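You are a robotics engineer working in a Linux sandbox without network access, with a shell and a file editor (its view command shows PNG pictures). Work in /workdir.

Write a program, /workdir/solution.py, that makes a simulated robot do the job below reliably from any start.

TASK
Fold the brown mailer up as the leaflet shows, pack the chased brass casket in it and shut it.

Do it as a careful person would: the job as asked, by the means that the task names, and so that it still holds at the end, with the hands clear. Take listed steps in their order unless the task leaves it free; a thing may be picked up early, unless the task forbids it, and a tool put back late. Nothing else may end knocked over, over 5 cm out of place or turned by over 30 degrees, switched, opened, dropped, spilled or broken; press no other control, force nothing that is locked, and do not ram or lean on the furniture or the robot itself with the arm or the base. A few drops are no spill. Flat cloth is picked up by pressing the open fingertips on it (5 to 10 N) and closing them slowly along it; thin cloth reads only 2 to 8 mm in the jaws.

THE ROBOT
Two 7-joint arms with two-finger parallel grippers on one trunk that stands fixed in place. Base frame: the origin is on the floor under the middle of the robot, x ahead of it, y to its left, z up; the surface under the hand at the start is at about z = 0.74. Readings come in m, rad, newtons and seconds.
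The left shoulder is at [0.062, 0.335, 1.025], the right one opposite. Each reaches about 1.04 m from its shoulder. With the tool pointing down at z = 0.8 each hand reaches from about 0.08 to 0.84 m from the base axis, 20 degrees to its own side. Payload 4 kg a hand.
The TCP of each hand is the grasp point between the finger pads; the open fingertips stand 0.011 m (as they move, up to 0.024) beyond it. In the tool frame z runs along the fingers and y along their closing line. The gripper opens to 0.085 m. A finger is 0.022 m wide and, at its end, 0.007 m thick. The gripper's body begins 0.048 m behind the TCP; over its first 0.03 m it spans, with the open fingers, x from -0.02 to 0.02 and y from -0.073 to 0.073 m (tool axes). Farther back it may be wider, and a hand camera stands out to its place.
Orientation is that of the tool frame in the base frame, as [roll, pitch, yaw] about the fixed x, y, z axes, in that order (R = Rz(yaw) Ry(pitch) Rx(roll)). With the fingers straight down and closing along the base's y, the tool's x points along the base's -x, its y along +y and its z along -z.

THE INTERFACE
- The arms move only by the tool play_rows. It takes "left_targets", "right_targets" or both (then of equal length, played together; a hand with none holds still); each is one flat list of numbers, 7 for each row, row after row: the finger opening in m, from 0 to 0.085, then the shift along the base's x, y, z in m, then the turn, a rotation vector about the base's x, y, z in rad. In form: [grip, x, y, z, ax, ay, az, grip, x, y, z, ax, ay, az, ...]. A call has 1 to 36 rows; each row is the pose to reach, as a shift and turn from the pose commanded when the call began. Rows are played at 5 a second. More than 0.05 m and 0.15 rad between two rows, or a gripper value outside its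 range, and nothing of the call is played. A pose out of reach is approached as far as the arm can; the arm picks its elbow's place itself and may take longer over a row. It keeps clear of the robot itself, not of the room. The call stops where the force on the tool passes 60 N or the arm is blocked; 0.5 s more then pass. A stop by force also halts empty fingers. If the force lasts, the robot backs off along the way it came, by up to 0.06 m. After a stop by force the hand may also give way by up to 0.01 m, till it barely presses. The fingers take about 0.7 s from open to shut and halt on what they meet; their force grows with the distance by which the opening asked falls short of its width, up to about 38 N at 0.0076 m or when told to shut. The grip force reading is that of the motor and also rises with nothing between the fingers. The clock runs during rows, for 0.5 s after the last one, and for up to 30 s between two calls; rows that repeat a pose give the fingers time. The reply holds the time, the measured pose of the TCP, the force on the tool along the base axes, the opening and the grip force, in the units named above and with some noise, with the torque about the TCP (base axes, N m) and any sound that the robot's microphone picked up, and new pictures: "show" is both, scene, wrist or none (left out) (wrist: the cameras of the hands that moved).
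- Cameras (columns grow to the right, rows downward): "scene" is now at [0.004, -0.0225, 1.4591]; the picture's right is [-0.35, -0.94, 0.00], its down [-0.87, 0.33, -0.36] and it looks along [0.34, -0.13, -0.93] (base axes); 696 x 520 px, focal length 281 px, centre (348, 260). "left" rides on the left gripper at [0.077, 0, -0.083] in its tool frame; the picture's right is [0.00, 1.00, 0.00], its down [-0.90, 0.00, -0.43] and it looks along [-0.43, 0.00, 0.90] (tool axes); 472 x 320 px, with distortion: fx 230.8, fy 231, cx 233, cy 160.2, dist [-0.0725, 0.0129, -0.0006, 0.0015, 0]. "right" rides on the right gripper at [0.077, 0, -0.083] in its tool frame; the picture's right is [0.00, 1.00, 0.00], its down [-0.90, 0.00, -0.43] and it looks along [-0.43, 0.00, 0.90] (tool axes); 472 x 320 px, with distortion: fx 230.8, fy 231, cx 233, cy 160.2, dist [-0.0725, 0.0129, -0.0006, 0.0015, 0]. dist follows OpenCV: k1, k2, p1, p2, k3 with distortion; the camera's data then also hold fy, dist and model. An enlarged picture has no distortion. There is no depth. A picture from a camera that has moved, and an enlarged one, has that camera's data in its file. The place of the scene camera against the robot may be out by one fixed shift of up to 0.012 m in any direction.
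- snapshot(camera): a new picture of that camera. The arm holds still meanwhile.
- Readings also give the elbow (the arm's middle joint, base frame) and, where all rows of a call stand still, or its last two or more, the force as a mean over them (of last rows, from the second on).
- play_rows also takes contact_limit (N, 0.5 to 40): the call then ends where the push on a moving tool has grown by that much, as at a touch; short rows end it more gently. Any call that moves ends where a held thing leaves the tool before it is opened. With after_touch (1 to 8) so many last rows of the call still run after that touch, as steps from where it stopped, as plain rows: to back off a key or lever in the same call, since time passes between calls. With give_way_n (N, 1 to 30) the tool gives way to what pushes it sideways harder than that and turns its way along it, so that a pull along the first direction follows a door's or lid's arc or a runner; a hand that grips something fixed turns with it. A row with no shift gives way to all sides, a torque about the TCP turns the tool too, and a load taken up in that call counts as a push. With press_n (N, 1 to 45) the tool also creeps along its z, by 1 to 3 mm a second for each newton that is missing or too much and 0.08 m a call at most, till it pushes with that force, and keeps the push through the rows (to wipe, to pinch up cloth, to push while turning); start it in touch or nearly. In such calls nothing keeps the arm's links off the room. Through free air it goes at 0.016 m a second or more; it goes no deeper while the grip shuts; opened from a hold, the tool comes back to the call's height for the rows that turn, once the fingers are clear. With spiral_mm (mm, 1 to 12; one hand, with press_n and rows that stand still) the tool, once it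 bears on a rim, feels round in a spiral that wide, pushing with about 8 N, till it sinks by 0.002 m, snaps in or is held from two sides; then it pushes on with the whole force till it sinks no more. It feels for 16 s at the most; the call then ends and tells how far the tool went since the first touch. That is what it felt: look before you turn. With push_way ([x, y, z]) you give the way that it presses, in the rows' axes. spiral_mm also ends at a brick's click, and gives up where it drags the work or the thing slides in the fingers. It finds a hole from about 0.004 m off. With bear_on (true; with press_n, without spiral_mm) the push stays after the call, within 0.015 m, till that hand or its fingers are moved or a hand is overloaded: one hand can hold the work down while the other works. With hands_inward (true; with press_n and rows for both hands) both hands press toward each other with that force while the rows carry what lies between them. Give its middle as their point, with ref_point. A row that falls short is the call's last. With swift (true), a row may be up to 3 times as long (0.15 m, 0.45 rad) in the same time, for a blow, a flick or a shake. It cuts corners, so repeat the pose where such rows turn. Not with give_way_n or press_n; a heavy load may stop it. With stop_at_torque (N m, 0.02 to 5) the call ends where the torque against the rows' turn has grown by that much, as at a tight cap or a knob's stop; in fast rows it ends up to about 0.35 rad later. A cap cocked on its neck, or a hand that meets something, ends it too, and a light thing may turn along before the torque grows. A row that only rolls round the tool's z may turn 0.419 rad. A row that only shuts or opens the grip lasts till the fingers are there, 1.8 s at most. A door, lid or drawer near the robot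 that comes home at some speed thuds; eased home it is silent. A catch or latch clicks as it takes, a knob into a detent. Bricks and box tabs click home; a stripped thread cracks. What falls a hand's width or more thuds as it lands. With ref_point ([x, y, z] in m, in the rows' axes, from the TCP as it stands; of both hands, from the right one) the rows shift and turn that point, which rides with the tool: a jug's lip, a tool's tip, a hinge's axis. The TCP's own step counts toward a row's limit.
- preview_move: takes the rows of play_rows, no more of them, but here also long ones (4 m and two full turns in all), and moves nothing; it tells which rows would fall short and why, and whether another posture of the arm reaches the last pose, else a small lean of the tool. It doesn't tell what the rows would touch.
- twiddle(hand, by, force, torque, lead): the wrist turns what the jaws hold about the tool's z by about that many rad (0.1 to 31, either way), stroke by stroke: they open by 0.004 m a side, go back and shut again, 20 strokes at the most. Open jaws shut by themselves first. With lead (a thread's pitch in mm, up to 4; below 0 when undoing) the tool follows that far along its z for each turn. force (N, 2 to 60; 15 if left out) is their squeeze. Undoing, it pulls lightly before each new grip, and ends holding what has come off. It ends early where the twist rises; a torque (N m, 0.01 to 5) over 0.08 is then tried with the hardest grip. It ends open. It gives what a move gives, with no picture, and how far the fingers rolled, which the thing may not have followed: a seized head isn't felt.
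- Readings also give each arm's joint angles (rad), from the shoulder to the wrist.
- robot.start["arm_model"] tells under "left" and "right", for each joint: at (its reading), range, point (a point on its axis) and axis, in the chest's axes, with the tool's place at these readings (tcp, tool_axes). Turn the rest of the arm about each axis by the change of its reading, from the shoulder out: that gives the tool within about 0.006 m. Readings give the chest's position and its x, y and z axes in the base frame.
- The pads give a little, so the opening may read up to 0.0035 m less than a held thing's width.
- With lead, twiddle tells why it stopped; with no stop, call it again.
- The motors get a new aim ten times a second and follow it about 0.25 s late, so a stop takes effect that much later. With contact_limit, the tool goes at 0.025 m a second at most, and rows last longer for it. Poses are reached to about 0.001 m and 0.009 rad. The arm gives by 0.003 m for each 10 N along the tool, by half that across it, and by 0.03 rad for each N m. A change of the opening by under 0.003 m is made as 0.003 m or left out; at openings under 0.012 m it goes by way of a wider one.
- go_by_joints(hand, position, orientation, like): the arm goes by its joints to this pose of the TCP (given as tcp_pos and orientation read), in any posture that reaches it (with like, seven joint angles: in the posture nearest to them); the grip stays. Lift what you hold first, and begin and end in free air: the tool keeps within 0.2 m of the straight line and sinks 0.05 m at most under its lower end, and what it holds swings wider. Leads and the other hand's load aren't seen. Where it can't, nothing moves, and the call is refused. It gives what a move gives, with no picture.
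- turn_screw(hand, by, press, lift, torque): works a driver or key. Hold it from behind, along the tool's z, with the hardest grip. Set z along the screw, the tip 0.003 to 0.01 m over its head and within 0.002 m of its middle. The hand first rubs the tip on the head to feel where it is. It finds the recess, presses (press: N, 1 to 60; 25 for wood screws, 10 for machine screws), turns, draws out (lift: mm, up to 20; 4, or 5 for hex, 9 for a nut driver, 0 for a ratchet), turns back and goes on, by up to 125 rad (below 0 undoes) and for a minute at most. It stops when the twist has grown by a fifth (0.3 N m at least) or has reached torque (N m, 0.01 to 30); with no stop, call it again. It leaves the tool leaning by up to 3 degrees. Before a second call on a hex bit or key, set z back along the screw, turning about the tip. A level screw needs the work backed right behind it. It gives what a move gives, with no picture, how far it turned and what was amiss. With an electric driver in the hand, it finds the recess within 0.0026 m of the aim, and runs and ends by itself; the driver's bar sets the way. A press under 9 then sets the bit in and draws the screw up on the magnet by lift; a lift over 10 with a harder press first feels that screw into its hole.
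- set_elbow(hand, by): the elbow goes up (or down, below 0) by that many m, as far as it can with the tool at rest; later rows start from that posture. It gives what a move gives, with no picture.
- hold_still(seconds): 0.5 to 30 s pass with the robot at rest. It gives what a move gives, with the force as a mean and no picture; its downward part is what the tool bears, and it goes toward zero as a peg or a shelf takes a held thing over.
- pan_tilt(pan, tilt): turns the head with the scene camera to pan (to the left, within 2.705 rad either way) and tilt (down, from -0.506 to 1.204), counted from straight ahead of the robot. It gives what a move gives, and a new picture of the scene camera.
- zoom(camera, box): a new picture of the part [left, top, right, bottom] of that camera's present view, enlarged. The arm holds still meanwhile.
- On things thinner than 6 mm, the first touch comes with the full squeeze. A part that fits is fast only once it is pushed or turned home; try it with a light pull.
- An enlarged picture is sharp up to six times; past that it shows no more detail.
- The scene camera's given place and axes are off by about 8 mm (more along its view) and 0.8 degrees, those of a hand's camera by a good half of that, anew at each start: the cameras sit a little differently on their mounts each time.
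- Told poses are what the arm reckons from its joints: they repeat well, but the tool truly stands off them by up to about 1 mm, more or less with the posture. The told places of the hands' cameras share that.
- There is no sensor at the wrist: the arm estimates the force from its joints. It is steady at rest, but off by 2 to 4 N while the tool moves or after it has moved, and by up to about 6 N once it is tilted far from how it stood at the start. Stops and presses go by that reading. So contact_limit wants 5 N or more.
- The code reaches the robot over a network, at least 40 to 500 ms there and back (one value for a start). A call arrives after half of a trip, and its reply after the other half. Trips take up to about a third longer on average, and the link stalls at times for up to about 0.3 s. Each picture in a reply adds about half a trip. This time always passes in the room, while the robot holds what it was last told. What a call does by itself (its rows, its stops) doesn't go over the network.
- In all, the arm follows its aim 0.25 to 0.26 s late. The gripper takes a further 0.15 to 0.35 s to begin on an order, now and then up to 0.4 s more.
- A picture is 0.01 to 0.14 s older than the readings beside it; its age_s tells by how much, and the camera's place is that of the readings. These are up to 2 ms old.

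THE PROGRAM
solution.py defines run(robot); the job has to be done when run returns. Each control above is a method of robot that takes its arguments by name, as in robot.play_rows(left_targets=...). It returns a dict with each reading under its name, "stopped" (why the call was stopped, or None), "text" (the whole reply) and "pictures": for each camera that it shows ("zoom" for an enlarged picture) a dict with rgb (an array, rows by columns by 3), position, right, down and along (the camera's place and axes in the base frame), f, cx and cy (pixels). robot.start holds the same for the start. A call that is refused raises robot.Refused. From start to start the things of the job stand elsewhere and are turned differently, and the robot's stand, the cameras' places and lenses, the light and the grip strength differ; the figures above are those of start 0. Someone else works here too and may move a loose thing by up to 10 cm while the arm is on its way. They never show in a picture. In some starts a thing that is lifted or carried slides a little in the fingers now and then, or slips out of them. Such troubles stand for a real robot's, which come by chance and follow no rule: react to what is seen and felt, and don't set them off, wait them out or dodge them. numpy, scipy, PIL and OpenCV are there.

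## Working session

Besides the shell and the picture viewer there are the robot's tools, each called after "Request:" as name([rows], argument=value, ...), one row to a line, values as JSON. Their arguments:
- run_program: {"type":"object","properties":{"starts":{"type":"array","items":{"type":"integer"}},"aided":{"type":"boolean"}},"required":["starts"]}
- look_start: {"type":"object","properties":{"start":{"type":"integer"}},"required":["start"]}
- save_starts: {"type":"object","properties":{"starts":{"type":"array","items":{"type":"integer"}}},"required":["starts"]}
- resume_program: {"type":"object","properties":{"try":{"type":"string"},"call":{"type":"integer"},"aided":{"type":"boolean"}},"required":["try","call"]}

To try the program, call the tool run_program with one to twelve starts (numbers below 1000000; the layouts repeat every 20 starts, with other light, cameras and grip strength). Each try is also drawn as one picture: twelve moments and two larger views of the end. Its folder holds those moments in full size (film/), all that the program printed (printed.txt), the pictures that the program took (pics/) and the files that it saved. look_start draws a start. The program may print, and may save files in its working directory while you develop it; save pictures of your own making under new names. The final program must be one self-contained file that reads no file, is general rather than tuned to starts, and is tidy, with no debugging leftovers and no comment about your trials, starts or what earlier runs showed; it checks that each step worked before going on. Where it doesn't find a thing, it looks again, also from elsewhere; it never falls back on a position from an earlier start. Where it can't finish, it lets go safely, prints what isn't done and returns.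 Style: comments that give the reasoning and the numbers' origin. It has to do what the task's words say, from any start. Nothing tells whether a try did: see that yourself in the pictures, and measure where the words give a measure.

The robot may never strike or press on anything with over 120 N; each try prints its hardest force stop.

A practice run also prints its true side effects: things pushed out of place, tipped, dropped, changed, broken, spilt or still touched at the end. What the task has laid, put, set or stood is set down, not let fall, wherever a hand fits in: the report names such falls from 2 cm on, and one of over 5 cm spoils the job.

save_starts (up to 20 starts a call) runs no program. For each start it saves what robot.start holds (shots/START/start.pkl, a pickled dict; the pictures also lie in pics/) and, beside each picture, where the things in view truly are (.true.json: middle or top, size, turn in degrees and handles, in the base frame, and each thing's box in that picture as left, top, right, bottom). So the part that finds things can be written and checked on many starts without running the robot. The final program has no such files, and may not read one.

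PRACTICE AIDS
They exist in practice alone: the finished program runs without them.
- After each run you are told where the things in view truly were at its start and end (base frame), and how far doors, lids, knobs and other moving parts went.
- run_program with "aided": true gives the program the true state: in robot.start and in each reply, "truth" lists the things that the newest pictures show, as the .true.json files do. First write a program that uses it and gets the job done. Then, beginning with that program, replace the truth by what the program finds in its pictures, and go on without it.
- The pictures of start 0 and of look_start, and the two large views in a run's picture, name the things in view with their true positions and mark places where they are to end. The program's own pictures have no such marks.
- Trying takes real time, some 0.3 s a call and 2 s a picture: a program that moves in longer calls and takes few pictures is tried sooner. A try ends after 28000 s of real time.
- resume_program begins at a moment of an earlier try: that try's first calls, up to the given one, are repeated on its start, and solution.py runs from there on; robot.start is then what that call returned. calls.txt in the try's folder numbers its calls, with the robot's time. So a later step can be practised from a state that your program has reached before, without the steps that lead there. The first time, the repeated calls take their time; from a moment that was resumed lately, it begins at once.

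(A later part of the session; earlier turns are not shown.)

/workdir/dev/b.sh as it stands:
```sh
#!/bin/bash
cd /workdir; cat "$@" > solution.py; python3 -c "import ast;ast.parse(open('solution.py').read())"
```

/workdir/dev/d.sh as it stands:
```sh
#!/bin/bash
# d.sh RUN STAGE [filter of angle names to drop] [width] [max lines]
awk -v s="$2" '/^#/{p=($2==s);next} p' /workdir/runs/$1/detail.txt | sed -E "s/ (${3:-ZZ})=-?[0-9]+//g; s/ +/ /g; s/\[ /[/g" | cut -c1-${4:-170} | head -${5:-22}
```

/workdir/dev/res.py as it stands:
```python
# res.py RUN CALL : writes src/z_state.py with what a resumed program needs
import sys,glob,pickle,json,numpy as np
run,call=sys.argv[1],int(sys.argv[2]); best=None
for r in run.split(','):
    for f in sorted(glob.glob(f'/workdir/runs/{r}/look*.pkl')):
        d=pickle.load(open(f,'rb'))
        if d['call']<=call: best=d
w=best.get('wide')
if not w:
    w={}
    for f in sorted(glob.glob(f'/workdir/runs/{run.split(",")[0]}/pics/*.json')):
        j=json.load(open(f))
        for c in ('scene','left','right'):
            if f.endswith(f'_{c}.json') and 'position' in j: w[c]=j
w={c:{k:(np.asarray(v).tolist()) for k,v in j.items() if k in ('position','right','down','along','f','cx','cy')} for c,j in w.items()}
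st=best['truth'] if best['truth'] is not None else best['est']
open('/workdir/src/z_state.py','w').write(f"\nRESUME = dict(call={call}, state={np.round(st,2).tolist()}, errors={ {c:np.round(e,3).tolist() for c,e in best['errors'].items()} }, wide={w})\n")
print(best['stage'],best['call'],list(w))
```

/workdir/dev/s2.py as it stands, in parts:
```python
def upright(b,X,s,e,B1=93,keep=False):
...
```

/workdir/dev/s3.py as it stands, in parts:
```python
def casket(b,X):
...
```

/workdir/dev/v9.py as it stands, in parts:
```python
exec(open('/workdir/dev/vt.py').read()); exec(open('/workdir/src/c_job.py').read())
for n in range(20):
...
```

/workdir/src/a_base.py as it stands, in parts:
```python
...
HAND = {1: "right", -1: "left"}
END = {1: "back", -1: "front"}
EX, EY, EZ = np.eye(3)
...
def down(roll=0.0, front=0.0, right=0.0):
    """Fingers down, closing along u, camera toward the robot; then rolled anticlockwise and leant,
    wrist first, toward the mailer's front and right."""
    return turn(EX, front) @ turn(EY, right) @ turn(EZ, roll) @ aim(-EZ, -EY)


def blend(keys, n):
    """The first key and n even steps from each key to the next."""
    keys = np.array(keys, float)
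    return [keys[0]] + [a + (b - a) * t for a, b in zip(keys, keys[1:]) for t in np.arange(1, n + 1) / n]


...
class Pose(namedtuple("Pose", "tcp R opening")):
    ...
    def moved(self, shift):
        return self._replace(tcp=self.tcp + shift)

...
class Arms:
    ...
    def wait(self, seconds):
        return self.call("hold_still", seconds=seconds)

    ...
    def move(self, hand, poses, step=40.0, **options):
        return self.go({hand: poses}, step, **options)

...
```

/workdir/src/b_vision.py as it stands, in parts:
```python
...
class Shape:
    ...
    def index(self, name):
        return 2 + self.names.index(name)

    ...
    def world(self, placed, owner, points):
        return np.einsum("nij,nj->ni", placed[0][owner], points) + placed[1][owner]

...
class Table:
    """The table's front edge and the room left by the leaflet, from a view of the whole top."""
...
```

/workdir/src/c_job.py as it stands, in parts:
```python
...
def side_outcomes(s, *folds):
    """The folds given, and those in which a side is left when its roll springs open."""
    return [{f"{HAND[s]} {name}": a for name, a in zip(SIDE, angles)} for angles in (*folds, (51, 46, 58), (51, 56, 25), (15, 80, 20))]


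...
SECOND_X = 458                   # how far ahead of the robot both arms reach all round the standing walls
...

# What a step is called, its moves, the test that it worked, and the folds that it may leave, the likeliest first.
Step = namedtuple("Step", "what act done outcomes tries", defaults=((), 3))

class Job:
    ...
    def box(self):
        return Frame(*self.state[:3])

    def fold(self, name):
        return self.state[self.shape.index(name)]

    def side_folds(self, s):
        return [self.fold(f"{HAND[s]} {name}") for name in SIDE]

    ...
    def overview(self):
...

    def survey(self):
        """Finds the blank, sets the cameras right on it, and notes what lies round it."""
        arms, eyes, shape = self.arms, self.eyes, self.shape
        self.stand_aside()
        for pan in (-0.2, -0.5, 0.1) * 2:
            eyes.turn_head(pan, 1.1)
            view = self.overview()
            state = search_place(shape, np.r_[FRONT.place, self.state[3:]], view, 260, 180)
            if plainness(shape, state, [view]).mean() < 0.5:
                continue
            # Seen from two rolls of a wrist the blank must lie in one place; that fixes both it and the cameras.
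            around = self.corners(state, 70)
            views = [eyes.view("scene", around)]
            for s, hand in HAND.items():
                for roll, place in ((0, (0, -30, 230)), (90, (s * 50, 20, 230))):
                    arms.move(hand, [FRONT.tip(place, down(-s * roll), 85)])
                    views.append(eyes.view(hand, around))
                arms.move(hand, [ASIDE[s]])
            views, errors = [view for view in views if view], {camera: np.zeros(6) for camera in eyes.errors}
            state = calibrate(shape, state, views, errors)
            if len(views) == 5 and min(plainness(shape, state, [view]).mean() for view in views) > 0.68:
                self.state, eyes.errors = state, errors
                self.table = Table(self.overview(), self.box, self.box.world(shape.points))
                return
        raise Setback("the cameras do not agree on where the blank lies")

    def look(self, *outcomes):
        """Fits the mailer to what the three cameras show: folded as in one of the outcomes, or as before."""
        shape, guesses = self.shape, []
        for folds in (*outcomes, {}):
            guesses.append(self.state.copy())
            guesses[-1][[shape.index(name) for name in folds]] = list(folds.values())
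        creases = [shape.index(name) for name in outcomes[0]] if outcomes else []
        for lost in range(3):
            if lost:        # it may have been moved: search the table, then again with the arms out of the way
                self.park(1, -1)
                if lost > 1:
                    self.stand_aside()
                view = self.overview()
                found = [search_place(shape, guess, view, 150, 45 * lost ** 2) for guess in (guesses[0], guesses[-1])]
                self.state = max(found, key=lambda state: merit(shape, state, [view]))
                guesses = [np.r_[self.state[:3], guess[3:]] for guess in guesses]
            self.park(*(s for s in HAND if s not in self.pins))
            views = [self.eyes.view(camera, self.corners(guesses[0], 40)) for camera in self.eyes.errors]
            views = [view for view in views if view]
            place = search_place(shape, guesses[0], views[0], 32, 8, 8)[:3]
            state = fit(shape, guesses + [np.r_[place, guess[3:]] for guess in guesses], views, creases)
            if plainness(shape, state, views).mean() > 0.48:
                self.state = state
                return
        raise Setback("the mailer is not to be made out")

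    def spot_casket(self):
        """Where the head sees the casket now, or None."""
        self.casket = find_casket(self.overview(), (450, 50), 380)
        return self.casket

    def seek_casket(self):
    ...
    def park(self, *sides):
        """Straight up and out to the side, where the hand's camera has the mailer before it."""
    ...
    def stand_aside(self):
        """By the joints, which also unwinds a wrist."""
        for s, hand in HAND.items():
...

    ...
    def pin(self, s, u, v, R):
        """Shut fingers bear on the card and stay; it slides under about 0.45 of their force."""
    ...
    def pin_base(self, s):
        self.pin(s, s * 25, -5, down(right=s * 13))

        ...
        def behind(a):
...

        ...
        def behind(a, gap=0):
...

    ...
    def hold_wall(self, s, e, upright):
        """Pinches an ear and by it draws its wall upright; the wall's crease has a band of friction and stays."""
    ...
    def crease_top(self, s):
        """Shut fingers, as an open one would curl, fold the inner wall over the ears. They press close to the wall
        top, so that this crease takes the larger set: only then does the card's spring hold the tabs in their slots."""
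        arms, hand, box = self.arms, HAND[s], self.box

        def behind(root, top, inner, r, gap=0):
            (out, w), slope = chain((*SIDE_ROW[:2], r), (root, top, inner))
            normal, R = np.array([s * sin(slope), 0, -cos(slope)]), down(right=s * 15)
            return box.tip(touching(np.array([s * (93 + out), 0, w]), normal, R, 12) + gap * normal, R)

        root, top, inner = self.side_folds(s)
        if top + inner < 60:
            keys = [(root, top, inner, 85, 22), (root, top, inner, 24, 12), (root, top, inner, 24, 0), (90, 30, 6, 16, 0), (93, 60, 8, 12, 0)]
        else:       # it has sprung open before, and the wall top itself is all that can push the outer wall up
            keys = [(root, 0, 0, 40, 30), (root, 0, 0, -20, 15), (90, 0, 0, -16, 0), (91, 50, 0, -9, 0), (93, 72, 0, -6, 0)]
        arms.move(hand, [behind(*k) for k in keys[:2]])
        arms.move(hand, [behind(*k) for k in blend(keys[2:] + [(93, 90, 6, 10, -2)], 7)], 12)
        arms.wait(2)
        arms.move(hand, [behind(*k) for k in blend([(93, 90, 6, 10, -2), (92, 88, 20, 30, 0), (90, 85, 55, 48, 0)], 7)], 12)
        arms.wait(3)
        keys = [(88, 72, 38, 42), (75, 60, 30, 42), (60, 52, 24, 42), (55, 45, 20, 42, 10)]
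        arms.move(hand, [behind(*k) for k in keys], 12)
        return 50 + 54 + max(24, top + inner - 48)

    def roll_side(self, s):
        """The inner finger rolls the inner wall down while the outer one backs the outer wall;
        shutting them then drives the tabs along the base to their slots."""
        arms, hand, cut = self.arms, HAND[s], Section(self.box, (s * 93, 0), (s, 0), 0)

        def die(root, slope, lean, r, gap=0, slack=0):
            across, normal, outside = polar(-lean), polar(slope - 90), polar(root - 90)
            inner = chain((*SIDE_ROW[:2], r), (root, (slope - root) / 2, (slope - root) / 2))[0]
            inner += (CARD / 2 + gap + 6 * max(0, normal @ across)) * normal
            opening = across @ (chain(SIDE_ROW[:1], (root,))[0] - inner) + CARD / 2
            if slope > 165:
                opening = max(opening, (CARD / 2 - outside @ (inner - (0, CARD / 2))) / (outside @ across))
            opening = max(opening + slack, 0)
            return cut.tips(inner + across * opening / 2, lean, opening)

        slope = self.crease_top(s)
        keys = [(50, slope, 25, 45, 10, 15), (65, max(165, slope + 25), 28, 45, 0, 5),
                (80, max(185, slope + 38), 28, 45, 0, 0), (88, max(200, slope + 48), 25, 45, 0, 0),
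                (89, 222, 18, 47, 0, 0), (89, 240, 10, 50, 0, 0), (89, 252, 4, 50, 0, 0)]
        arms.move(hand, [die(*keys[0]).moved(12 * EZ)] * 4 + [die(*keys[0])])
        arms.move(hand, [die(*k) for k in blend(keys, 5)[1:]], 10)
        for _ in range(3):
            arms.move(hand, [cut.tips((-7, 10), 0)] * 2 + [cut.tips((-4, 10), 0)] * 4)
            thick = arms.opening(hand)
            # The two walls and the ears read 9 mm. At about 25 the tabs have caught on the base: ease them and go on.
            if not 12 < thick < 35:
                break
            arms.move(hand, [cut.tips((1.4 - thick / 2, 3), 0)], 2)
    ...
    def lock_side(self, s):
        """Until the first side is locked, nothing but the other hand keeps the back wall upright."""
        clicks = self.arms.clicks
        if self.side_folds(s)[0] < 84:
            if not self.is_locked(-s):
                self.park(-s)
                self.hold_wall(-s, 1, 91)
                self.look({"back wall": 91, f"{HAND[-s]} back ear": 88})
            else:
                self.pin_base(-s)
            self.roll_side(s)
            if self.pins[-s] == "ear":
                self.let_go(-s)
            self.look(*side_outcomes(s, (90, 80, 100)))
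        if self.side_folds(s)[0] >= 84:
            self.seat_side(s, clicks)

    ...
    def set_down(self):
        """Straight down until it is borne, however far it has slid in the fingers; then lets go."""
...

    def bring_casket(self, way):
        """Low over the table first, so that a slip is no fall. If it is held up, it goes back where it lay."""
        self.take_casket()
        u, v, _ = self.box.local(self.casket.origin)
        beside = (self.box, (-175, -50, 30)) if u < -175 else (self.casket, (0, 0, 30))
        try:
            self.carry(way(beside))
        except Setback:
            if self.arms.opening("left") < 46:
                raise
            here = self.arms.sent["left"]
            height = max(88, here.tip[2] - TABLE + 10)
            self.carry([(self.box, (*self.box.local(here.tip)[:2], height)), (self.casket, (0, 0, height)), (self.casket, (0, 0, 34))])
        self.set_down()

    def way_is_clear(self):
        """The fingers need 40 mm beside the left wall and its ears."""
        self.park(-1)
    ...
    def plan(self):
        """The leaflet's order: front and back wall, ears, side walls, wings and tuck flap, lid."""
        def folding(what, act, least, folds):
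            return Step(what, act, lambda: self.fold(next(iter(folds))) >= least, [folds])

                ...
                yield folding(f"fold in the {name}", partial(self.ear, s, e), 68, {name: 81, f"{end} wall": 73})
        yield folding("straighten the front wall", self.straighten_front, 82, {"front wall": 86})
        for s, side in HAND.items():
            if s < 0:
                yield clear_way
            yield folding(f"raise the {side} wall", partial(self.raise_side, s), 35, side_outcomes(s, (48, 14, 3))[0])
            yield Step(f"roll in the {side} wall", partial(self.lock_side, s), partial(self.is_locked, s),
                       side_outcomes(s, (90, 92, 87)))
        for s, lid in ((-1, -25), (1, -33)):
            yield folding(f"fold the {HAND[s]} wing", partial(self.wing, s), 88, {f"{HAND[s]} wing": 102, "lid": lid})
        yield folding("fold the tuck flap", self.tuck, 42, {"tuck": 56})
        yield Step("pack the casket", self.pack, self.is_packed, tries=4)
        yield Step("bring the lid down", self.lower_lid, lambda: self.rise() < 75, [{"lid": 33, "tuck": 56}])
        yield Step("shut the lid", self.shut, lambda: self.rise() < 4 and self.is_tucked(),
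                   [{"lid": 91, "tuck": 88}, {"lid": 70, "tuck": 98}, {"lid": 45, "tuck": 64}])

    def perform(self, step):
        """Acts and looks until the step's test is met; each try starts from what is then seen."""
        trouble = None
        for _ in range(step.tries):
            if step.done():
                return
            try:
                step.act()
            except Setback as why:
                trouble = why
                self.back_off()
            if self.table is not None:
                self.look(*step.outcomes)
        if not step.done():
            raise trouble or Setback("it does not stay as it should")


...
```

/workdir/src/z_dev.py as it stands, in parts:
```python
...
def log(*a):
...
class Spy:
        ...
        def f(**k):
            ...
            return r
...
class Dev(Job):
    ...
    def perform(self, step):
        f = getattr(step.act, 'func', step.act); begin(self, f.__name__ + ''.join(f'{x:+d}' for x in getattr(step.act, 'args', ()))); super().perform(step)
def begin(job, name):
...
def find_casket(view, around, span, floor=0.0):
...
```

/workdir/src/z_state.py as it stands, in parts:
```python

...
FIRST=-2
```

```bash
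cd /workdir && cat > dev/rolls2.py <<'EOF'
import sys,glob,re
for pat in sys.argv[1:]:
  for d in sorted(glob.glob(f'/workdir/runs/{pat}_start*')):
    for blk in open(d+'/detail.txt').read().split('\n# '):
        if not blk.startswith('lock_side+'): continue
        s='R'; L=[l for l in blk.split('\n')[1:] if l]
        h=[i for i,l in enumerate(L) if ' hold ' in l]
        if len(h)<2: continue
        def T(l): return re.sub(r' +',' ',re.search(r'play r (.*?) \|',l)[1].replace('o0.0 ',''))+' '+' '.join(re.findall(r'\b(?:R[BF]E|[BF]W|R[OI]W|RWT)=\d+',l))
        e=re.findall(r'\| \[([^\]]*)\]',L[h[0]])
        print(d.split('/')[-1][:11].ljust(11),re.findall(r'FW=\d+',L[h[0]-2]+L[h[0]-3]+L[h[0]-4])[:1],T(L[h[0]-1]),'|',' '.join(e[0].split()))
EOF
python3 dev/rolls2.py 052 055 | cut -c1-200; grep -h "straighten\|front_wall" runs/05[25]_start*/log.txt | grep -o "FW=[0-9]*[-+][0-9]*" | tr '\n' ' '
```

```text
052_start1  ['FW=84'] [72.6 0.1 60.5] F[-0.5 -0. 5.8] BW=90 RBE=89 RFE=89 RIW=8 ROW=89 RWT=84 | -0.3 1.9 0.8
052_start10 ['FW=86'] [72.2 0.9 62.1] F[ 1.5 -3.5 11.1] BW=92 RBE=90 RFE=90 RIW=18 ROW=90 RWT=71 | 0.4 1.8 -0.3
052_start12 ['FW=87'] [71.7 0.6 63.3] F[-1.5 -0.8 8.3] BW=92 RBE=90 RFE=90 RIW=13 ROW=90 RWT=69 | 1.3 0.9 0.3
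052_start14 ['FW=85'] [72.1 0.2 60.6] F[-0.7 0.2 4.6] BW=91 RBE=89 RFE=89 RIW=8 ROW=89 RWT=84 | -0.7 2.1 0.
052_start17 ['FW=85'] [71.7 0.7 60.8] F[-0.2 0.5 5.8] BW=90 RBE=89 RFE=89 RIW=9 ROW=89 RWT=81 | -2.9 -0.2 0.3
052_start8  ['FW=86'] [72. 1.2 59.2] F[0.5 0.1 5. ] BW=91 RBE=90 RFE=90 RIW=8 ROW=90 RWT=88 | -0.8 2. 0.3
055_start20 ['FW=85'] [70.9 -0.7 60.2] F[ 0. -0.8 5.6] BW=90 RBE=90 RFE=90 RIW=10 ROW=90 RWT=82 | -1.3 1.1 -0.4
055_start22 ['FW=84'] [71.7 0.4 60.4] F[-0.7 -0.9 5.9] BW=90 RBE=89 RFE=89 RIW=8 ROW=89 RWT=84 | 0.3 4. 1.1
055_start23 ['FW=86'] [71.9 1.2 59.9] F[-1.1 -2.3 6.3] BW=91 RBE=90 RFE=90 RIW=8 ROW=90 RWT=85 | -0. 0.2 0.1
055_start24 ['FW=85'] [71.7 1.1 60.6] F[ 1.6 -0.8 6.1] BW=91 RBE=90 RFE=90 RIW=8 ROW=90 RWT=85 | -3.3 0.6 0.1
055_start25 ['FW=85'] [72.4 0.2 59.5] F[-0.1 -0.9 3.8] BW=90 RBE=90 RFE=90 RIW=8 ROW=90 RWT=87 | -1.2 0.3 0.3
055_start26 ['FW=85'] [71.3 -0.2 62.5] F[-0.9 -3.7 9.1] BW=92 RBE=90 RFE=90 RIW=17 ROW=90 RWT=70 | -1.6 0.5 0.1
FW=86+0 FW=87+0 FW=86+1 FW=87+1 FW=87+0 FW=88-2 FW=87+1 FW=87+0 FW=86+0 FW=87-1 FW=86+0 FW=87-2 FW=86+0 FW=86-0 FW=86+1 FW=87-1 FW=86+2 FW=86+1 FW=86-0 FW=87-1 FW=86+0 FW=87-0 FW=86+0 FW=87-1 
```

```bash
cd /workdir && python3 - <<'EOF'
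p='src/c_job.py'; s=open(p).read()
a=s.index("        root, top, inner = self.side_folds(s)\n        if top + inner < 60:"); b=s.index("    def roll_side(self, s):")
s=s[:a]+'''        folds, over = self.side_folds(s), (93, 90, 6, 10, -2)
        arms.move(hand, [behind(*folds, 85, 22), behind(*folds, 24, 12)])
        keys = [(*folds, 24, 0), (90, 30, 6, 16, 0), (93, 60, 8, 12, 0), over]
        arms.move(hand, [behind(*k) for k in blend(keys, 7)], 12)
        arms.wait(2)
        arms.move(hand, [behind(*k) for k in blend([over, (92, 88, 20, 30, 0), (90, 85, 55, 48, 0)], 7)], 12)
        arms.wait(3)
        keys = [(88, 72, 38, 42), (75, 60, 30, 42), (60, 52, 24, 42), (55, 45, 20, 42, 10)]
        arms.move(hand, [behind(*k) for k in keys], 12)

'''+s[b:]
a=s.index("        slope = self.crease_top(s)\n"); b=s.index("        arms.move(hand, [die(*keys[0]).moved(12 * EZ)] * 4")
s=s[:a]+'''        if sum(self.side_folds(s)[1:]) < 60:
            self.crease_top(s)
            keys = [(50, 128, 25, 45, 10, 15), (65, 165, 28, 45, 0, 5), (80, 185, 28, 45, 0, 0), (88, 200, 25, 45, 0, 0)]
        else:       # curled already: the outer wall must come up first, or the inner one drags the ears along
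            keys = [(50, 172, 25, 45, 6, 15), (65, 174, 28, 45, 0, 0), (80, 186, 28, 45, 0, 0), (89, 202, 25, 45, 0, 0)]
            arms.move(hand, [die(*keys[0]).moved(50 * EZ)])
        keys += [(89, 222, 18, 47, 0, 0), (89, 240, 10, 50, 0, 0), (89, 252, 4, 50, 0, 0)]
'''+s[b:]
s=s.replace('''        """Until the first side is locked, nothing but the other hand keeps the back wall upright."""''','''        """Until the first side is locked, nothing but the other hand keeps the back wall upright. Under
        84 degrees its ear stands in the wall top's way, and from 92 on the back wall itself does."""''')
s=s.replace('self.hold_wall(-s, 1, 91)','self.hold_wall(-s, 1, 88.5)').replace('self.look({"back wall": 91, f"{HAND[-s]} back ear": 88})','self.look({"back wall": 89, f"{HAND[-s]} back ear": 88})')
open(p,'w').write(s)
EOF
cat > src/z_exp.py <<'EOF'

def exp(job):
    steps = list(job.plan()); names = [s.what for s in steps]
    for step in steps[names.index(FIRST):names.index(LAST) + 1]: job.perform(step)
    log('DONE', job.arms.reply['time_s'])
EOF
python3 dev/res.py 055_start26 211; echo "FIRST=LAST='roll in the right wall'" >> src/z_state.py; dev/b.sh src/a_base.py src/b_vision.py src/c_job.py src/z_dev.py src/z_state.py src/z_exp.py
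```

```text
lock_side+1 211 ['left', 'right', 'scene']
```

Request:
resume_program(try="055_start26", call=211, aided=true)

```text
start 26: the program ran to its end; ended at 452 s after 25 calls; force stops 0; side effects: none; picture: runs/056_start26/film.png
truly, at the start (base frame, m): brown mailer middle [0.4, -0.114, 0.741], turned -117.0 degrees; chased brass casket middle [0.464, 0.247, 0.756], turned 113.0 degrees; brown mailer inside top [0.403, -0.116, 0.743], turned -117.0 degrees; brown mailer left inner wall middle [0.482, 0.052, 0.741], turned to 0.0 degrees (shut 90.0, open 0.0); brown mailer lid middle [0.546, -0.187, 0.741], turned to -0.0 degrees (shut 90.0, open 0.0); brown mailer right lid wing middle [0.501, -0.279, 0.741], turned to 0.0 degrees (shut 90.0, open 0.0); brown mailer back wall middle [0.474, -0.151, 0.741], turned to -0.0 degrees (shut 90.0, open 0.0); brown mailer right back ear middle [0.422, -0.252, 0.741], turned to 0.0 degrees (shut 90.0, open 0.0); brown mailer left wall top middle [0.468, 0.024, 0.741], turned to 0.0 degrees (shut 90.0, open 0.0); brown mailer tuck flap middle [0.615, -0.221, 0.741], turned to -0.0 degrees (shut 90.0, open 0.0); brown mailer left outer wall middle [0.454, -0.005, 0.741], turned to -0.0 degrees (shut 90.0, open 0.0); brown mailer left front ear middle [0.378, 0.024, 0.741], turned to -0.0 degrees (shut 90.0, open 0.0); brown mailer right outer wall middle [0.345, -0.223, 0.741], turned to -0.0 degrees (shut 90.0, open 0.0); brown mailer left lid wing middle [0.593, -0.095, 0.741], turned to 0.0 degrees (shut 90.0, open 0.0); brown mailer right wall top middle [0.331, -0.252, 0.741], turned to 0.0 degrees (shut 90.0, open 0.0); brown mailer left back ear middle [0.523, -0.049,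 0.741], turned to 0.0 degrees (shut 90.0, open 0.0)
truly, at the end (base frame, m): brown mailer middle [0.468, -0.137, 0.741], turned -87.0 degrees; chased brass casket middle [0.464, 0.247, 0.756], turned 113.0 degrees; brown mailer inside top [0.472, -0.137, 0.743], turned -87.0 degrees; brown mailer left lid wing middle [0.535, -0.03, 0.849], turned to -1.2 degrees (shut 90.0, open 0.0); brown mailer right lid wing middle [0.547, -0.236, 0.849], turned to -1.2 degrees (shut 90.0, open 0.0); brown mailer right wall top middle [0.473, -0.227, 0.798], turned to 94.0 degrees (shut 90.0, open 0.0); brown mailer left inner wall middle [0.457, 0.048, 0.742], turned to -0.0 degrees (shut 90.0, open 0.0); brown mailer left wall top middle [0.459, 0.017, 0.742], turned to 0.1 degrees (shut 90.0, open 0.0); brown mailer right outer wall middle [0.473, -0.23, 0.77], turned to 89.5 degrees (shut 90.0, open 0.0); brown mailer right front ear middle [0.441, -0.229, 0.769], turned to 89.5 degrees (shut 90.0, open 0.0); brown mailer left front ear middle [0.431, -0.045, 0.769], turned to 81.1 degrees (shut 90.0, open 0.0); brown mailer right inner wall middle [0.473, -0.224, 0.77], turned to 86.5 degrees (shut 90.0, open 0.0); brown mailer left back ear middle [0.494, -0.043, 0.77], turned to 82.5 degrees (shut 90.0, open 0.0); brown mailer left outer wall middle [0.461, -0.015, 0.742], turned to 0.2 degrees (shut 90.0, open 0.0); brown mailer right back ear middle [0.504, -0.225, 0.77], turned to 89.5 degrees (shut 90.0, open 0.0); brown mailer lid middle [0.54, -0.133, 0.848], turned to -16.1 degrees (shut 90.0, open 0.0)
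truly, parts that move: brown mailer left inner wall turns from 90 (shut) to 0 (open) degrees: 0 at the start, 0 to 0 on the way, -0 at the end; brown mailer lid turns from 90 (shut) to 0 (open) degrees: -0 at the start, -37.1 to 28.6 on the way, -16.1 at the end; brown mailer right lid wing turns from 90 (shut) to 0 (open) degrees: 0 at the start, -1.3 to 0 on the way, -1.2 at the end; brown mailer back wall turns from 90 (shut) to 0 (open) degrees: -0 at the start, -1 to 142.2 on the way, 87.8 at the end; brown mailer right back ear turns from 90 (shut) to 0 (open) degrees: 0 at the start, -16.3 to 140.3 on the way, 89.5 at the end; brown mailer left wall top turns from 90 (shut) to 0 (open) degrees: 0 at the start, 0 to 0.1 on the way, 0.1 at the end; brown mailer tuck flap turns from 90 (shut) to 0 (open) degrees: -0 at the start, -0 to 7.4 on the way, 0.1 at the end; brown mailer left outer wall turns from 90 (shut) to 0 (open) degrees: -0 at the start, -0 to 5.7 on the way, 0.2 at the end
```

```bash
cd /workdir; cut -c1-150 runs/056_start26/log.txt | head; dev/d.sh 056_start26 lock_side+1 "L[BF]E|L[IO]W|LWT|[LR]LW|L|TF" 170 16 | tail -13; for r in 20 22 23 24 25; do dev/d.sh 055_start$r shut "[LR][BF]E|[LR][IO]W|[LR]WT|FW|BW|[LR]LW" 110 5 | tail -2; grep -h "wing-1\| tuck " runs/055_start$r/log.txt | grep -o "LLW=[0-9+-]*\|TF=[0-9+-]*\| L=[0-9+-]*" | tr '\n' ' '; echo; done
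```

```text
51 c218 t420 lock_side+1 [ 466.5 -135.5  -88.9] e [ 1.7 -0.1  0.1] BW=88+1 LBE=87-2 
52 c228 t440 lock_side+1 [ 469.5 -137.5  -86.7] e [1.7 0.  0.1] RBE=90-9 ROW=90-1 RWT=81-3 RIW=98+4 k2
53 c236 t452 lock_side+1 [ 469.8 -137.3  -86.7] e [ 2.  -0.3  0.1] ROW=90-0 RWT=94-16 RIW=86+16 k2
DONE 452.0
215 420 play l [-92.2 24.7 37.8] o3.2 F[1.7 0.7 1. ] | BW=88 FW=86 RIW=53 RWT=62 | [5.1 -0.6 3.3] 0 
219 424 play r [113.1 0.4 100.9] o66.5 F[-2. -3.2 0. ] | BW=88 RBE=84 RFE=83 RIW=53 ROW=49 RWT=62 | [-1.5 -0.2 0. ] 0 
220 425 play r [113.5 -0. 50.5] o66.5 F[-1.6 -2.1 -0.7] | BW=88 RBE=84 RFE=83 RIW=53 ROW=49 RWT=62 | [-1.6 -0.2 0.2] 0 
221 432 play r [81.9 0.1 11.8] o23.7 F[-2.3 -1.4 -0.2] | BW=88 FW=85 RBE=89 RFE=89 RIW=79 ROW=89 RWT=84 | [-3.5 0.5 -1.1] 0 
222 434 play r [88.8 0.9 11.6] o9.2 F[-2.6 -0.7 2.8] | BW=87 FW=85 RBE=90 RFE=90 RIW=108 ROW=90 RWT=72 | [-3.5 0.5 -0.4] 0 
223 436 play r [89.2 -0. 100. ] o29.9 F[-1.1 -1.4 -1.3] | BW=88 RBE=90 RFE=90 RIW=98 ROW=90 RWT=81 | [1.3 -1.8 2.2] 0 heard: click, click
224 438 play l [-91.7 16.8 82.7] o22.1 F[0.6 -0.8 0. ] | BW=88 RBE=90 RFE=90 RIW=98 ROW=90 RWT=81 | [1.4 -2.1 2.1] 0 
225 440 play l [-210.3 -15.8 150.6] o0.0 F[1. 0.3 1.5] r [209.6 -24.7 150.7] o0.0 F[-1.3 -1.6 -0.5] | RBE=90 RFE=90 RIW=98 ROW=90 RWT=81 | [1.4 -2. 2.1] 0 
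229 445 play r [89.7 -21.2 66.8] o0.0 F[-0.6 -1.9 -0.6] | BW=88 FW=88 RBE=90 RFE=90 RIW=98 ROW=90 RWT=81 | [-1.7 -0.3 -0.1] 0 
230 447 play r [89.9 -21.8 60.5] o0.0 F[-1.3 -1.9 1.4] | BW=88 FW=88 RBE=90 RFE=90 RIW=98 ROW=90 RWT=81 | [-1.7 0.6 -0.1] 0 stopped in row 7 (right hand): the force on th
231 449 play r [88.6 -21.9 58.6] o0.0 F[-0. -10.5 34.5] | BW=88 FW=88 RBE=90 RFE=90 RIW=86 ROW=90 RWT=94 | [-1.7 0.6 -0.1] 0 
232 450 play r [90. -21.6 74.1] o0.0 F[-1.1 -0.8 -1.4] | BW=88 FW=88 RBE=90 RFE=90 RIW=86 ROW=90 RWT=94 | [-1.7 0.6 -0.1] 0 
233 452 play r [208.2 -32.2 149.7] o0.0 F[-2.7 -2. -0.9] | RBE=90 RFE=90 RIW=86 ROW=90 RWT=94 | [-1.7 0.6 -0.1] 0 
350 772 play r [22.2 -59. 65. ] o0.0 F[-0.6 -3.1 2.1] | L=70 TF=102 | [0.4 -0.3 0.4] 0 
351 774 play r [22.5 -59. 56. ] o0.0 F[1.1 -6. 15. ] | L=75 TF=103 | [0.7 -0.3 0.2] 0 
 L=-27-1 LLW=102-0 TF=53+1 
331 724 play r [21.7 -59.2 64. ] o0.0 F[-0.8 -2.9 3.1] | L=72 TF=102 | [0.6 3. 0.6] 0 
332 726 play r [21.4 -59.3 56.2] o0.0 F[1.4 -5.3 15.6] | L=77 TF=103 | [0.6 3. 0.6] 0 
 L=-26+0 LLW=102+2 TF=53-1 
339 809 play r [20.4 -59.4 65.2] o0.0 F[-0.8 -4.1 2.6] | L=70 TF=102 | [0.7 -1. 0.2] 0 
340 811 play r [20.4 -58.8 56.1] o0.0 F[1.6 -6. 15.7] | L=75 TF=104 | [0.7 -1. 0.2] 0 
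 L=-28+2 LLW=102+0 TF=53-3 
317 732 play r [21.8 -58.7 65.3] o0.0 F[-0.5 -0.5 0.5] | L=69 TF=102 | [0.5 0.2 0.3] 0 
318 734 play r [21.8 -58.6 56.3] o0.0 F[-0.1 -4.1 13.3] | L=74 TF=104 | [0.5 0.2 0.3] 0 
 L=-27-0 LLW=102-1 TF=54+0 
318 696 play r [21.8 -58.5 64.8] o0.0 F[-0.5 -2.9 1.9] | L=71 TF=102 | [1.8 -0.5 0.3] 0 
319 698 play r [21.9 -58.4 55.8] o0.0 F[1.3 -6.4 14.8] | L=76 TF=103 | [1.8 -0.5 0.3] 0 
 L=-28-0 LLW=102-1 TF=54-4 
```

```bash
cd /workdir && dev/d.sh 055_start23 pack "[LR][BF]E|[LR][IO]W|[LR]WT|FW|BW|TF" 150 24; for r in 20 22 23 24 25; do awk '/^#/{s=$2} {if (match($0,/LLW=-?[0-9]+/)) {v=substr($0,RSTART+4,RLENGTH-4); if (v!=p && (s!="wing-1")) printf "%s:%s:%s ",s,$1,v; p=v}}' runs/055_start$r/detail.txt | cut -c1-200; echo; done
```

```text
casket scene None ([0.417, 0.202, 0.756], -91.0)
casket right None ([0.417, 0.202, 0.756], -91.0)
casket left None ([0.417, 0.202, 0.756], -91.0)
casket scene [415.5 203. 87. ] ([0.417, 0.202, 0.756], -91.0)
310 742 play l [-333.2 -26. 208.1] o80.7 F[0.5 -0.3 0.9] | LLW=96 L=-27 RLW=102 | [0.1 -1.3 -0.3] 0 
311 743 play l [-332.5 -25.3 117.5] o80.7 F[0.2 0.7 0.8] | L=-27 RLW=102 | [0.1 -1.4 -0.3] 0 
casket left [416. 202. 90.] ([0.417, 0.202, 0.756], -91.0)
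313 745 play l [-332.1 -25.5 57. ] o80.7 F[0.6 0.3 0. ] | L=-27 RLW=102 | [0.1 -1.3 -0.4] 0 
casket left [415.5 202. 90. ] ([0.417, 0.202, 0.756], -91.0)
315 746 play l [-332. -26.2 53. ] o80.7 F[1.4 0.3 0. ] | L=-27 RLW=102 | [0.1 -1.3 -0.4] 0 
316 749 play l [-331.9 -25.8 22. ] o80.7 F[0.2 -0. 0.8] | L=-27 RLW=102 | [0.1 -1.3 -0.4] 0 
317 751 play l [-331.9 -25.6 14.3] o51.9 F[0.2 0.2 0.2] | L=-27 RLW=102 | [0.1 -1.3 -0.4] 0 
318 752 play l [-331.8 -25.7 29.4] o51.9 F[-0. -0.1 -2.2] | L=-27 RLW=102 | [0.1 -1.3 -0.4] 0 
319 758 play l [0.7 -6. 33.8] o51.9 F[-0.3 0.1 -0.5] | L=-27 | [0.1 -1.3 -0.3] 0 
320 760 play l [0.7 -6.1 17.1] o51.9 F[-0.9 -1. 1.4] | L=-27 | [0.1 -1.3 -0.3] 0 stopped in row 8 (left hand): the force on the tool changed by as muc
321 763 play l [0.7 -6.6 94.4] o64.5 F[-0.5 -1. -0.5] | LLW=96 L=-28 RLW=102 | [0.1 -1.3 -0.3] 0 
322 766 play l [-170.2 -50.4 112.4] o64.5 F[-0.7 -0.6 0.5] | LLW=96 RLW=102 | [0.1 -1.4 -0.3] 0 
323 769 play l [-210.3 -5.2 149.9] o0.0 F[-0.3 -0.9 0. ] | LLW=96 RLW=102 | [0.1 -1.3 -0.4] 0 
casket scene [458.4 -126.7 94. ] ([0.459, -0.129, 0.759], -86.0)
wing+1:288:98 

wing+1:269:99 

wing+1:277:96 

wing+1:255:101 wing+1:256:100 tuck:279:98 

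wing+1:256:99 tuck:280:98 
```

```bash
cd /workdir && dev/d.sh 055_start23 wing+1 "[LR][BF]E|[LR][IO]W|[LR]WT|FW|BW|TF" 150 16; dev/d.sh 055_start24 tuck "[LR][BF]E|[LR][IO]W|[LR]WT|FW|BW" 150 16; cut -c1-110 runs/055_start23/log.txt | head -30; grep -c "casket.*None" runs/055_start*/detail.txt
```

```text
275 644 play r [26.1 -7.4 15.3] o0.0 F[-1. -0.2 -0.8] | L=-28 | [-1.2 -2. -0.1] 0 
276 647 play r [206.8 -32.2 150.3] o0.0 F[-1.4 0.3 -0.2] | LLW=102 L=-28 | [-1.1 -2. -0.1] 0 
277 650 play l [-25.2 -5.1 12.7] o0.0 F[0.9 -0.3 -1.1] | LLW=96 L=-28 | [-1.2 -2. -0.1] 0 
278 652 play l [-24.2 -4.1 3.8] o0.0 F[-0. -0.4 2.6] | LLW=96 L=-28 | [-1.4 -1.8 -0.3] 0 stopped in row 5 (left hand): the force on the tool changed b
279 653 play l [-23.3 -4.3 2.3] o0.0 F[-7.2 -7.3 34.7] | LLW=96 L=-28 | [-1.4 -1.2 -0.3] 0 
280 657 play r [110.1 81.9 112.3] o29.7 F[-1.2 0.7 0.2] | LLW=96 L=-28 | [-1.4 -1. -0.3] 0 
281 660 play r [109.7 81.7 111.4] o3.3 F[-4.9 -0.3 1.6] | LLW=96 L=-27 | [-1.4 -1. -0.3] 0 
282 664 play r [68.6 60.1 122.3] o3.3 F[4.7 -1.2 -2.5] | LLW=96 L=-26 RLW=123 | [-0.4 -1.2 0.3] 0 
283 669 hold | LLW=96 L=-27 RLW=123 | [-0.4 -1.2 0.3] 0 
284 673 play r [98.5 61.4 184.6] o24.9 F[-0.9 -0.9 -0.7] | LLW=96 L=-27 RLW=71 | [-0.4 -1.2 0.3] 0 
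285 676 play r [159.3 29.9 190.1] o0.0 F[-1.4 -1.3 0.4] | LLW=96 L=-27 | [-0.4 -1.4 0.2] 0 
286 680 play r [107.8 57.1 118.7] o0.0 F[0.5 -0.3 -0.7] | LLW=96 L=-27 RLW=71 | [-0.4 -1.5 0.2] 0 
287 685 play r [48.3 100.8 91. ] o0.0 F[1. -4.4 2.5] | L=-62 RLW=172 | [-0.4 -1.5 0.2] 0 
288 691 hold | L=-62 RLW=172 | [-0.4 -1.7 0.3] 0 
289 694 play r [148.9 25.3 169.8] o0.0 F[-0.4 -1.6 0.4] | L=-35 RLW=102 | [-0.2 -1.8 0. ] 0 
290 696 play r [207.9 -32.4 150. ] o0.0 F[-0.3 0.4 0.9] | L=-35 | [-0.2 -1.8 0. ] 0 
272 635 play r [35. 127.9 209.1] o60.5 F[0. 1.7 1. ] | L=-36 | [-3.4 -0.1 -0. ] 0 
273 636 play r [35.6 119.8 164.6] o60.5 F[-1.1 2.2 0.8] | L=-36 RLW=102 | [-3.4 -0.1 -0. ] 0 
274 639 play r [35.3 117.9 158.9] o2.9 F[0.2 -4. 0.9] | L=-35 RLW=102 TF=25 | [-3.4 -0.3 0.1] 0 
275 643 play r [35.3 111. 147.3] o3.2 F[0.2 0.3 3.4] | L=-39 RLW=102 TF=96 | [-1.6 -1.1 0.5] 0 
276 647 hold | L=-40 RLW=102 TF=96 | [-1.4 -1.3 0.1] 0 
277 651 play r [35.9 72.7 212.8] o30.1 F[-1.1 1.2 0.6] | LLW=100 L=-29 TF=54 | [-1.2 -1.3 0.1] 0 
278 657 play r [160.2 16.9 240. ] o0.0 F[0.3 1.8 0. ] | LLW=100 L=-29 | [-0.8 -1.3 0.1] 0 
279 659 play l [-25.4 -7.4 7.8] o0.0 F[0.6 1.5 -0.5] | LLW=98 L=-29 | [-2.6 0.9 0.5] 0 
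280 662 play l [-210. -19.6 150.5] o0.0 F[1. 1.1 -0.1] r [210.3 -21.6 150.5] o0.0 F[-0.6 1.3 0.4] | LLW=98 RLW=102 TF=54 | [-2.6 0.9 0.4] 0 
1 c16 t39 survey [ 390.1 -148.   -78.7] e [-0.6  1.4 -0. ] 
2 c20 t43 survey [ 390.7 -148.2  -78.6] e [-0.1  1.2  0.1] 
3 c29 t57 slide [ 348.9 -157.6  -86.3] e [-0.1  1.2 -0. ] 
4 c38 t69 slide [ 345.  -128.4  -90.2] e [ 0.   1.3 -0.2] 
5 c56 t115 break_front [ 346.2 -127.9  -90.4] e [ 0.3  1.1 -0.1] FW=16-1 L=7-0 TF=1+2 
6 c79 t178 back_wall [ 345.7 -128.   -90.3] e [-0.   1.6 -0. ] BW=81-0 L=-16-0 RBE=-7+4 LBE=-7+3 
7 c86 t195 push_back [ 455.7 -128.   -89.9] e [-0.3  1.5  0.1] BW=72-1 
8 c103 t238 front_wall [ 458.  -128.3  -90.3] e [-0.2  1.5  0. ] FW=86+2 RFE=-10-0 LFE=-10+0 
9 c121 t266 clear_way [ 458.  -128.2  -90.3] e [-0.1  1.5  0. ] 
10 c133 t292 ear-1+1 [ 458.3 -128.1  -90.3] e [-0.6  1.6  0. ] BW=70-1 LBE=80+0 
11 c141 t311 ear-1-1 [ 458.8 -128.2  -90.1] e [-0.   1.3  0.3] FW=75-0 LFE=83-1 
12 c154 t342 ear+1+1 [ 459.7 -128.7  -90.2] e [ 0.4  1.3 -0. ] BW=71-0 RBE=82+0 
13 c162 t361 ear+1-1 [ 459.7 -129.   -90.2] e [0.  1.5 0. ] FW=74+1 RFE=86-1 
14 c171 t378 straighten_front [ 460.4 -130.   -90. ] e [ 0.4  1.3 -0. ] FW=86+1 
15 c184 t414 raise_side+1 [ 460.6 -130.3  -90.1] e [-0.4  1.7 -0.1] ROW=48+0 RWT=10+1 RIW=1+0 
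16 c193 t430 lock_side+1 [ 463.7 -129.9  -87.7] e [ 0.7  1.3 -0.2] BW=91-0 LBE=88+1 
17 c208 t474 lock_side+1 [ 464.1 -130.3  -86.9] e [0.1 1.7 0.1] ROW=90-1 RWT=80-3 RIW=99+5 k2
18 c216 t488 lock_side+1 [ 464.  -130.4  -86.9] e [-0.   1.6  0.1] ROW=90-1 RWT=94-15 RIW=86+15 k2
19 c233 t532 raise_side-1 [ 464.2 -129.5  -86.9] e [-0.   2.3 -0.2] RWT=94-15 RIW=86+14 LOW=47-1 LWT=10+1 LIW=
20 c252 t580 lock_side-1 [ 464.7 -129.5  -86.9] e [-0.3  1.5  0. ] RWT=94-15 RIW=86+14 LOW=90+1 LWT=80-9 LIW=9
21 c260 t594 lock_side-1 [ 465.  -129.3  -86.9] e [-0.   1.7  0. ] RWT=94-15 RIW=86+14 LOW=90+1 LWT=93-10 LIW=
22 c274 t639 wing-1 [ 465.4 -129.   -86.6] e [ 0.   1.6 -0. ] L=-28+2 RWT=94-15 RIW=86+14 LWT=93-11 LIW=86+12 
23 c293 t696 wing+1 [ 465.3 -129.5  -86.4] e [0.1 1.3 0.1] L=-35+0 RFE=90-9 RWT=94-13 RIW=86+14 RLW=102+1 LWT=
24 c305 t734 tuck [ 464.9 -127.7  -85.9] e [-0.1  1.3  0.4] TF=53-3 RFE=90-12 RWT=93-13 RIW=86+14 LWT=93-14 LI
25 c326 t769 pack [ 464.9 -127.7  -86. ] e [-0.1  1.3  0.3] RFE=90-12 RWT=93-12 RIW=86+13 LWT=93-13 LIW=86+12 
26 c335 t789 lower_lid [ 466.9 -127.6  -85.5] e [-0.1  1.4  0.2] L=31+0 TF=54+0 RFE=90-11 RWT=93-12 RIW=86+13 
27 c347 t820 shut [ 466.7 -127.1  -85.4] e [-1.1  1.1 -0. ] L=75+0 TF=100+3 RFE=90-12 RIW=86+17 LWT=93-11 LIW=
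28 c356 t848 shut [ 469.1 -128.5  -85.4] e [-0.6  1.5  0. ] L=92-0 TF=88-3 RFE=90-12 RIW=86+17 LIW=86+16 k4
DONE 848.0
runs/055_start20/detail.txt:7
runs/055_start22/detail.txt:4
runs/055_start23/detail.txt:5
runs/055_start24/detail.txt:4
runs/055_start25/detail.txt:4
runs/055_start26/detail.txt:5
```

```bash
cd /workdir && for d in runs/052_start* runs/055_start*; do echo -n "$(basename $d | cut -c1-3,10-): "; awk '/^#/{s=$2} /^casket/{ok=($3=="None")?"-":"+"; match($0,/\(\[[0-9., -]*\]/); p=substr($0,RSTART+2,RLENGTH-10); gsub(/0\./,"",p); gsub(/ /,"",p); if (s!=q) printf " %s",substr(s,1,5); if (p!=pp) printf "(%s)",p; pp=p; q=s; printf " %s%s",substr($2,1,1),ok}' $d/detail.txt | cut -c1-220; echo; done | grep -v '^$'
```

```text
0521:  slide(472,204) s- s- clear s+ s+ pack s- r- l- s+ l+ l+(459,-148) s+
05210:  slide(51,154) s+ s- s- clear s+ s+ l+ l+(509,201) s+ s+ pack s- r- l- s+ l+ l+(462,-129) s+
05212:  slide(531,255) s+ s+ s+ s+ clear s+ s+ pack s- r- l- s+ l+ l+(455,-137) s+
05214:  slide(394,219) s- s- s- s- clear s+ s+ pack s- r- l- s+ l+ l+(465,-131) s+
05217:  slide(392,19) s+ s- s- clear s+ s+ pack s- r- l- s+ l+ l+(461,-132) s+
0528:  slide(355,221) s- s- s+ clear s+ s+ pack s- r- l- s+ l+ l+(459,-143) s+
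05520:  slide(482,148) s- s- s- s- clear s+ s+ l+ l+(48,204) s+ s+ pack s- r- l- s+ l+ l+(46,-129) s+
05522:  slide(421,274) s+ s- s+ clear s+ s+ pack s- r- l- s+ l+ l+(462,-15) s+
05523:  slide(418,166) s+ s- s- clear s+ s+ l+ l+(417,202) s+ s+ pack s- r- l- s+ l+ l+(459,-129) s+
05524:  slide(444,188) s+ s+ s- clear s+ s+ pack s- r- l- s+ l+ l+(467,-137) s+
05525:  slide(408,206) s+ s+ s- clear s+ s+ pack s- r- l- s+ l+ l+(459,-131) s+
05526:  slide(464,247) s- s- s- s- s- clear s+
```

```bash
cd /workdir && python3 - <<'EOF'
p='src/c_job.py'; s=open(p).read()
def rep(a,b,n=1):
    global s
    assert s.count(a)==n,(a,s.count(a)); s=s.replace(a,b)
rep("self.pin(s, s * 25, -5, down(right=s * 13))","self.pin(s, s * 25, -5, down(front=6, right=s * 13))")
rep('''        """Where the head sees the casket now, or None."""
        self.casket = find_casket(self.overview(), (450, 50), 380)
        return self.casket
''','''        """Whether the head sees the casket now; while an arm hides it, its last place stays noted."""
        seen = find_casket(self.overview(), (450, 50), 380)
        self.casket = seen or self.casket
        return seen is not None
''')
rep('''        self.park(1, -1)
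        if self.spot_casket():
            return self.casket
        self.stand_aside()
''','''        self.park(1, -1)
        if self.spot_casket():
            return self.casket
        self.casket = None
        self.stand_aside()
''')
rep('''                self.table = Table(self.overview(), self.box, self.box.world(shape.points))
''','''                self.table = Table(self.overview(), self.box, self.box.world(shape.points))
                self.spot_casket()
''')
rep('''        self.set_down()

    def way_is_clear''','''        self.set_down()
        self.casket = None

    def way_is_clear''')
rep('''# What a step is called, its moves, the test that it worked, and the folds that it may leave, the likeliest first.
Step = namedtuple("Step", "what act done outcomes tries", defaults=((), 3))''','''# What a step is called, its moves, the test that it worked, the folds that it may leave (the likeliest
# first), and another step whose result it needs at each try.
Step = namedtuple("Step", "what act done outcomes needs tries", defaults=((), None, 3))''')
a=s.index("        def folding(what, act, least, folds):"); b=s.index('        for s, lid in ((-1, -25), (1, -33)):')
s=s[:a]+'''        def folding(what, act, least, folds, needs=None):
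            return Step(what, act, lambda: self.fold(next(iter(folds))) >= least, [folds], needs)

        def ears_of(end, angle):
            return {f"{side} {end} ear": angle for side in HAND.values()}

        room = Step("slide the blank to where there is room", self.slide, self.has_room, tries=10)
        way = {-1: Step("move the casket out of the fingers' way", self.clear_way, self.way_is_clear), 1: None}
        yield Step("find the blank", self.survey, lambda: self.table is not None, tries=2)
        yield folding("break the front wall's crease", self.break_front, 11,
                      {"front wall": 16, "lid": 6, "tuck": 1}, room)
        yield folding("fold up the back wall", self.back_wall, 62,
                      {"back wall": 77, "lid": -16, **ears_of("back", -6)}, room)
        yield Step("push the mailer back", self.push_back, lambda: self.state[0] > SECOND_X - 12, [{"back wall": 73}])
        yield folding("fold up the front wall", self.front_wall, 70, {"front wall": 85, **ears_of("front", -9)})
        for s in (-1, 1):
            for e, end in END.items():
                name = f"{HAND[s]} {end} ear"
                yield folding(f"fold in the {name}", partial(self.ear, s, e), 68, {name: 81, f"{end} wall": 73}, way[s])
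        yield folding("straighten the front wall", self.straighten_front, 82, {"front wall": 86})
        for s, side in HAND.items():
            yield folding(f"raise the {side} wall", partial(self.raise_side, s), 35,
                          side_outcomes(s, (48, 14, 3))[0], way[s])
            yield Step(f"roll in the {side} wall", partial(self.lock_side, s), partial(self.is_locked, s),
                       side_outcomes(s, (90, 92, 87)))
'''+s[b:]
rep('''                return
            try:
                step.act()''','''                return
            if step.needs:
                self.perform(step.needs)
            try:
                step.act()''')
open(p,'w').write(s)
p='src/z_dev.py'; s=open(p).read()
rep("begin(self, f.__name__ + ''.join(f'{x:+d}' for x in getattr(step.act, 'args', ()))); super().perform(step)","old = self.stage; self.depth = getattr(self, 'depth', 0) + 1; begin(self, f.__name__ + ''.join(f'{x:+d}' for x in getattr(step.act, 'args', ()))); super().perform(step); self.depth -= 1\n        if self.depth: begin(self, old)")
open(p,'w').write(s)
EOF
dev/b.sh src/a_base.py src/b_vision.py src/c_job.py src/z_dev.py
```

```text
(no output)
```

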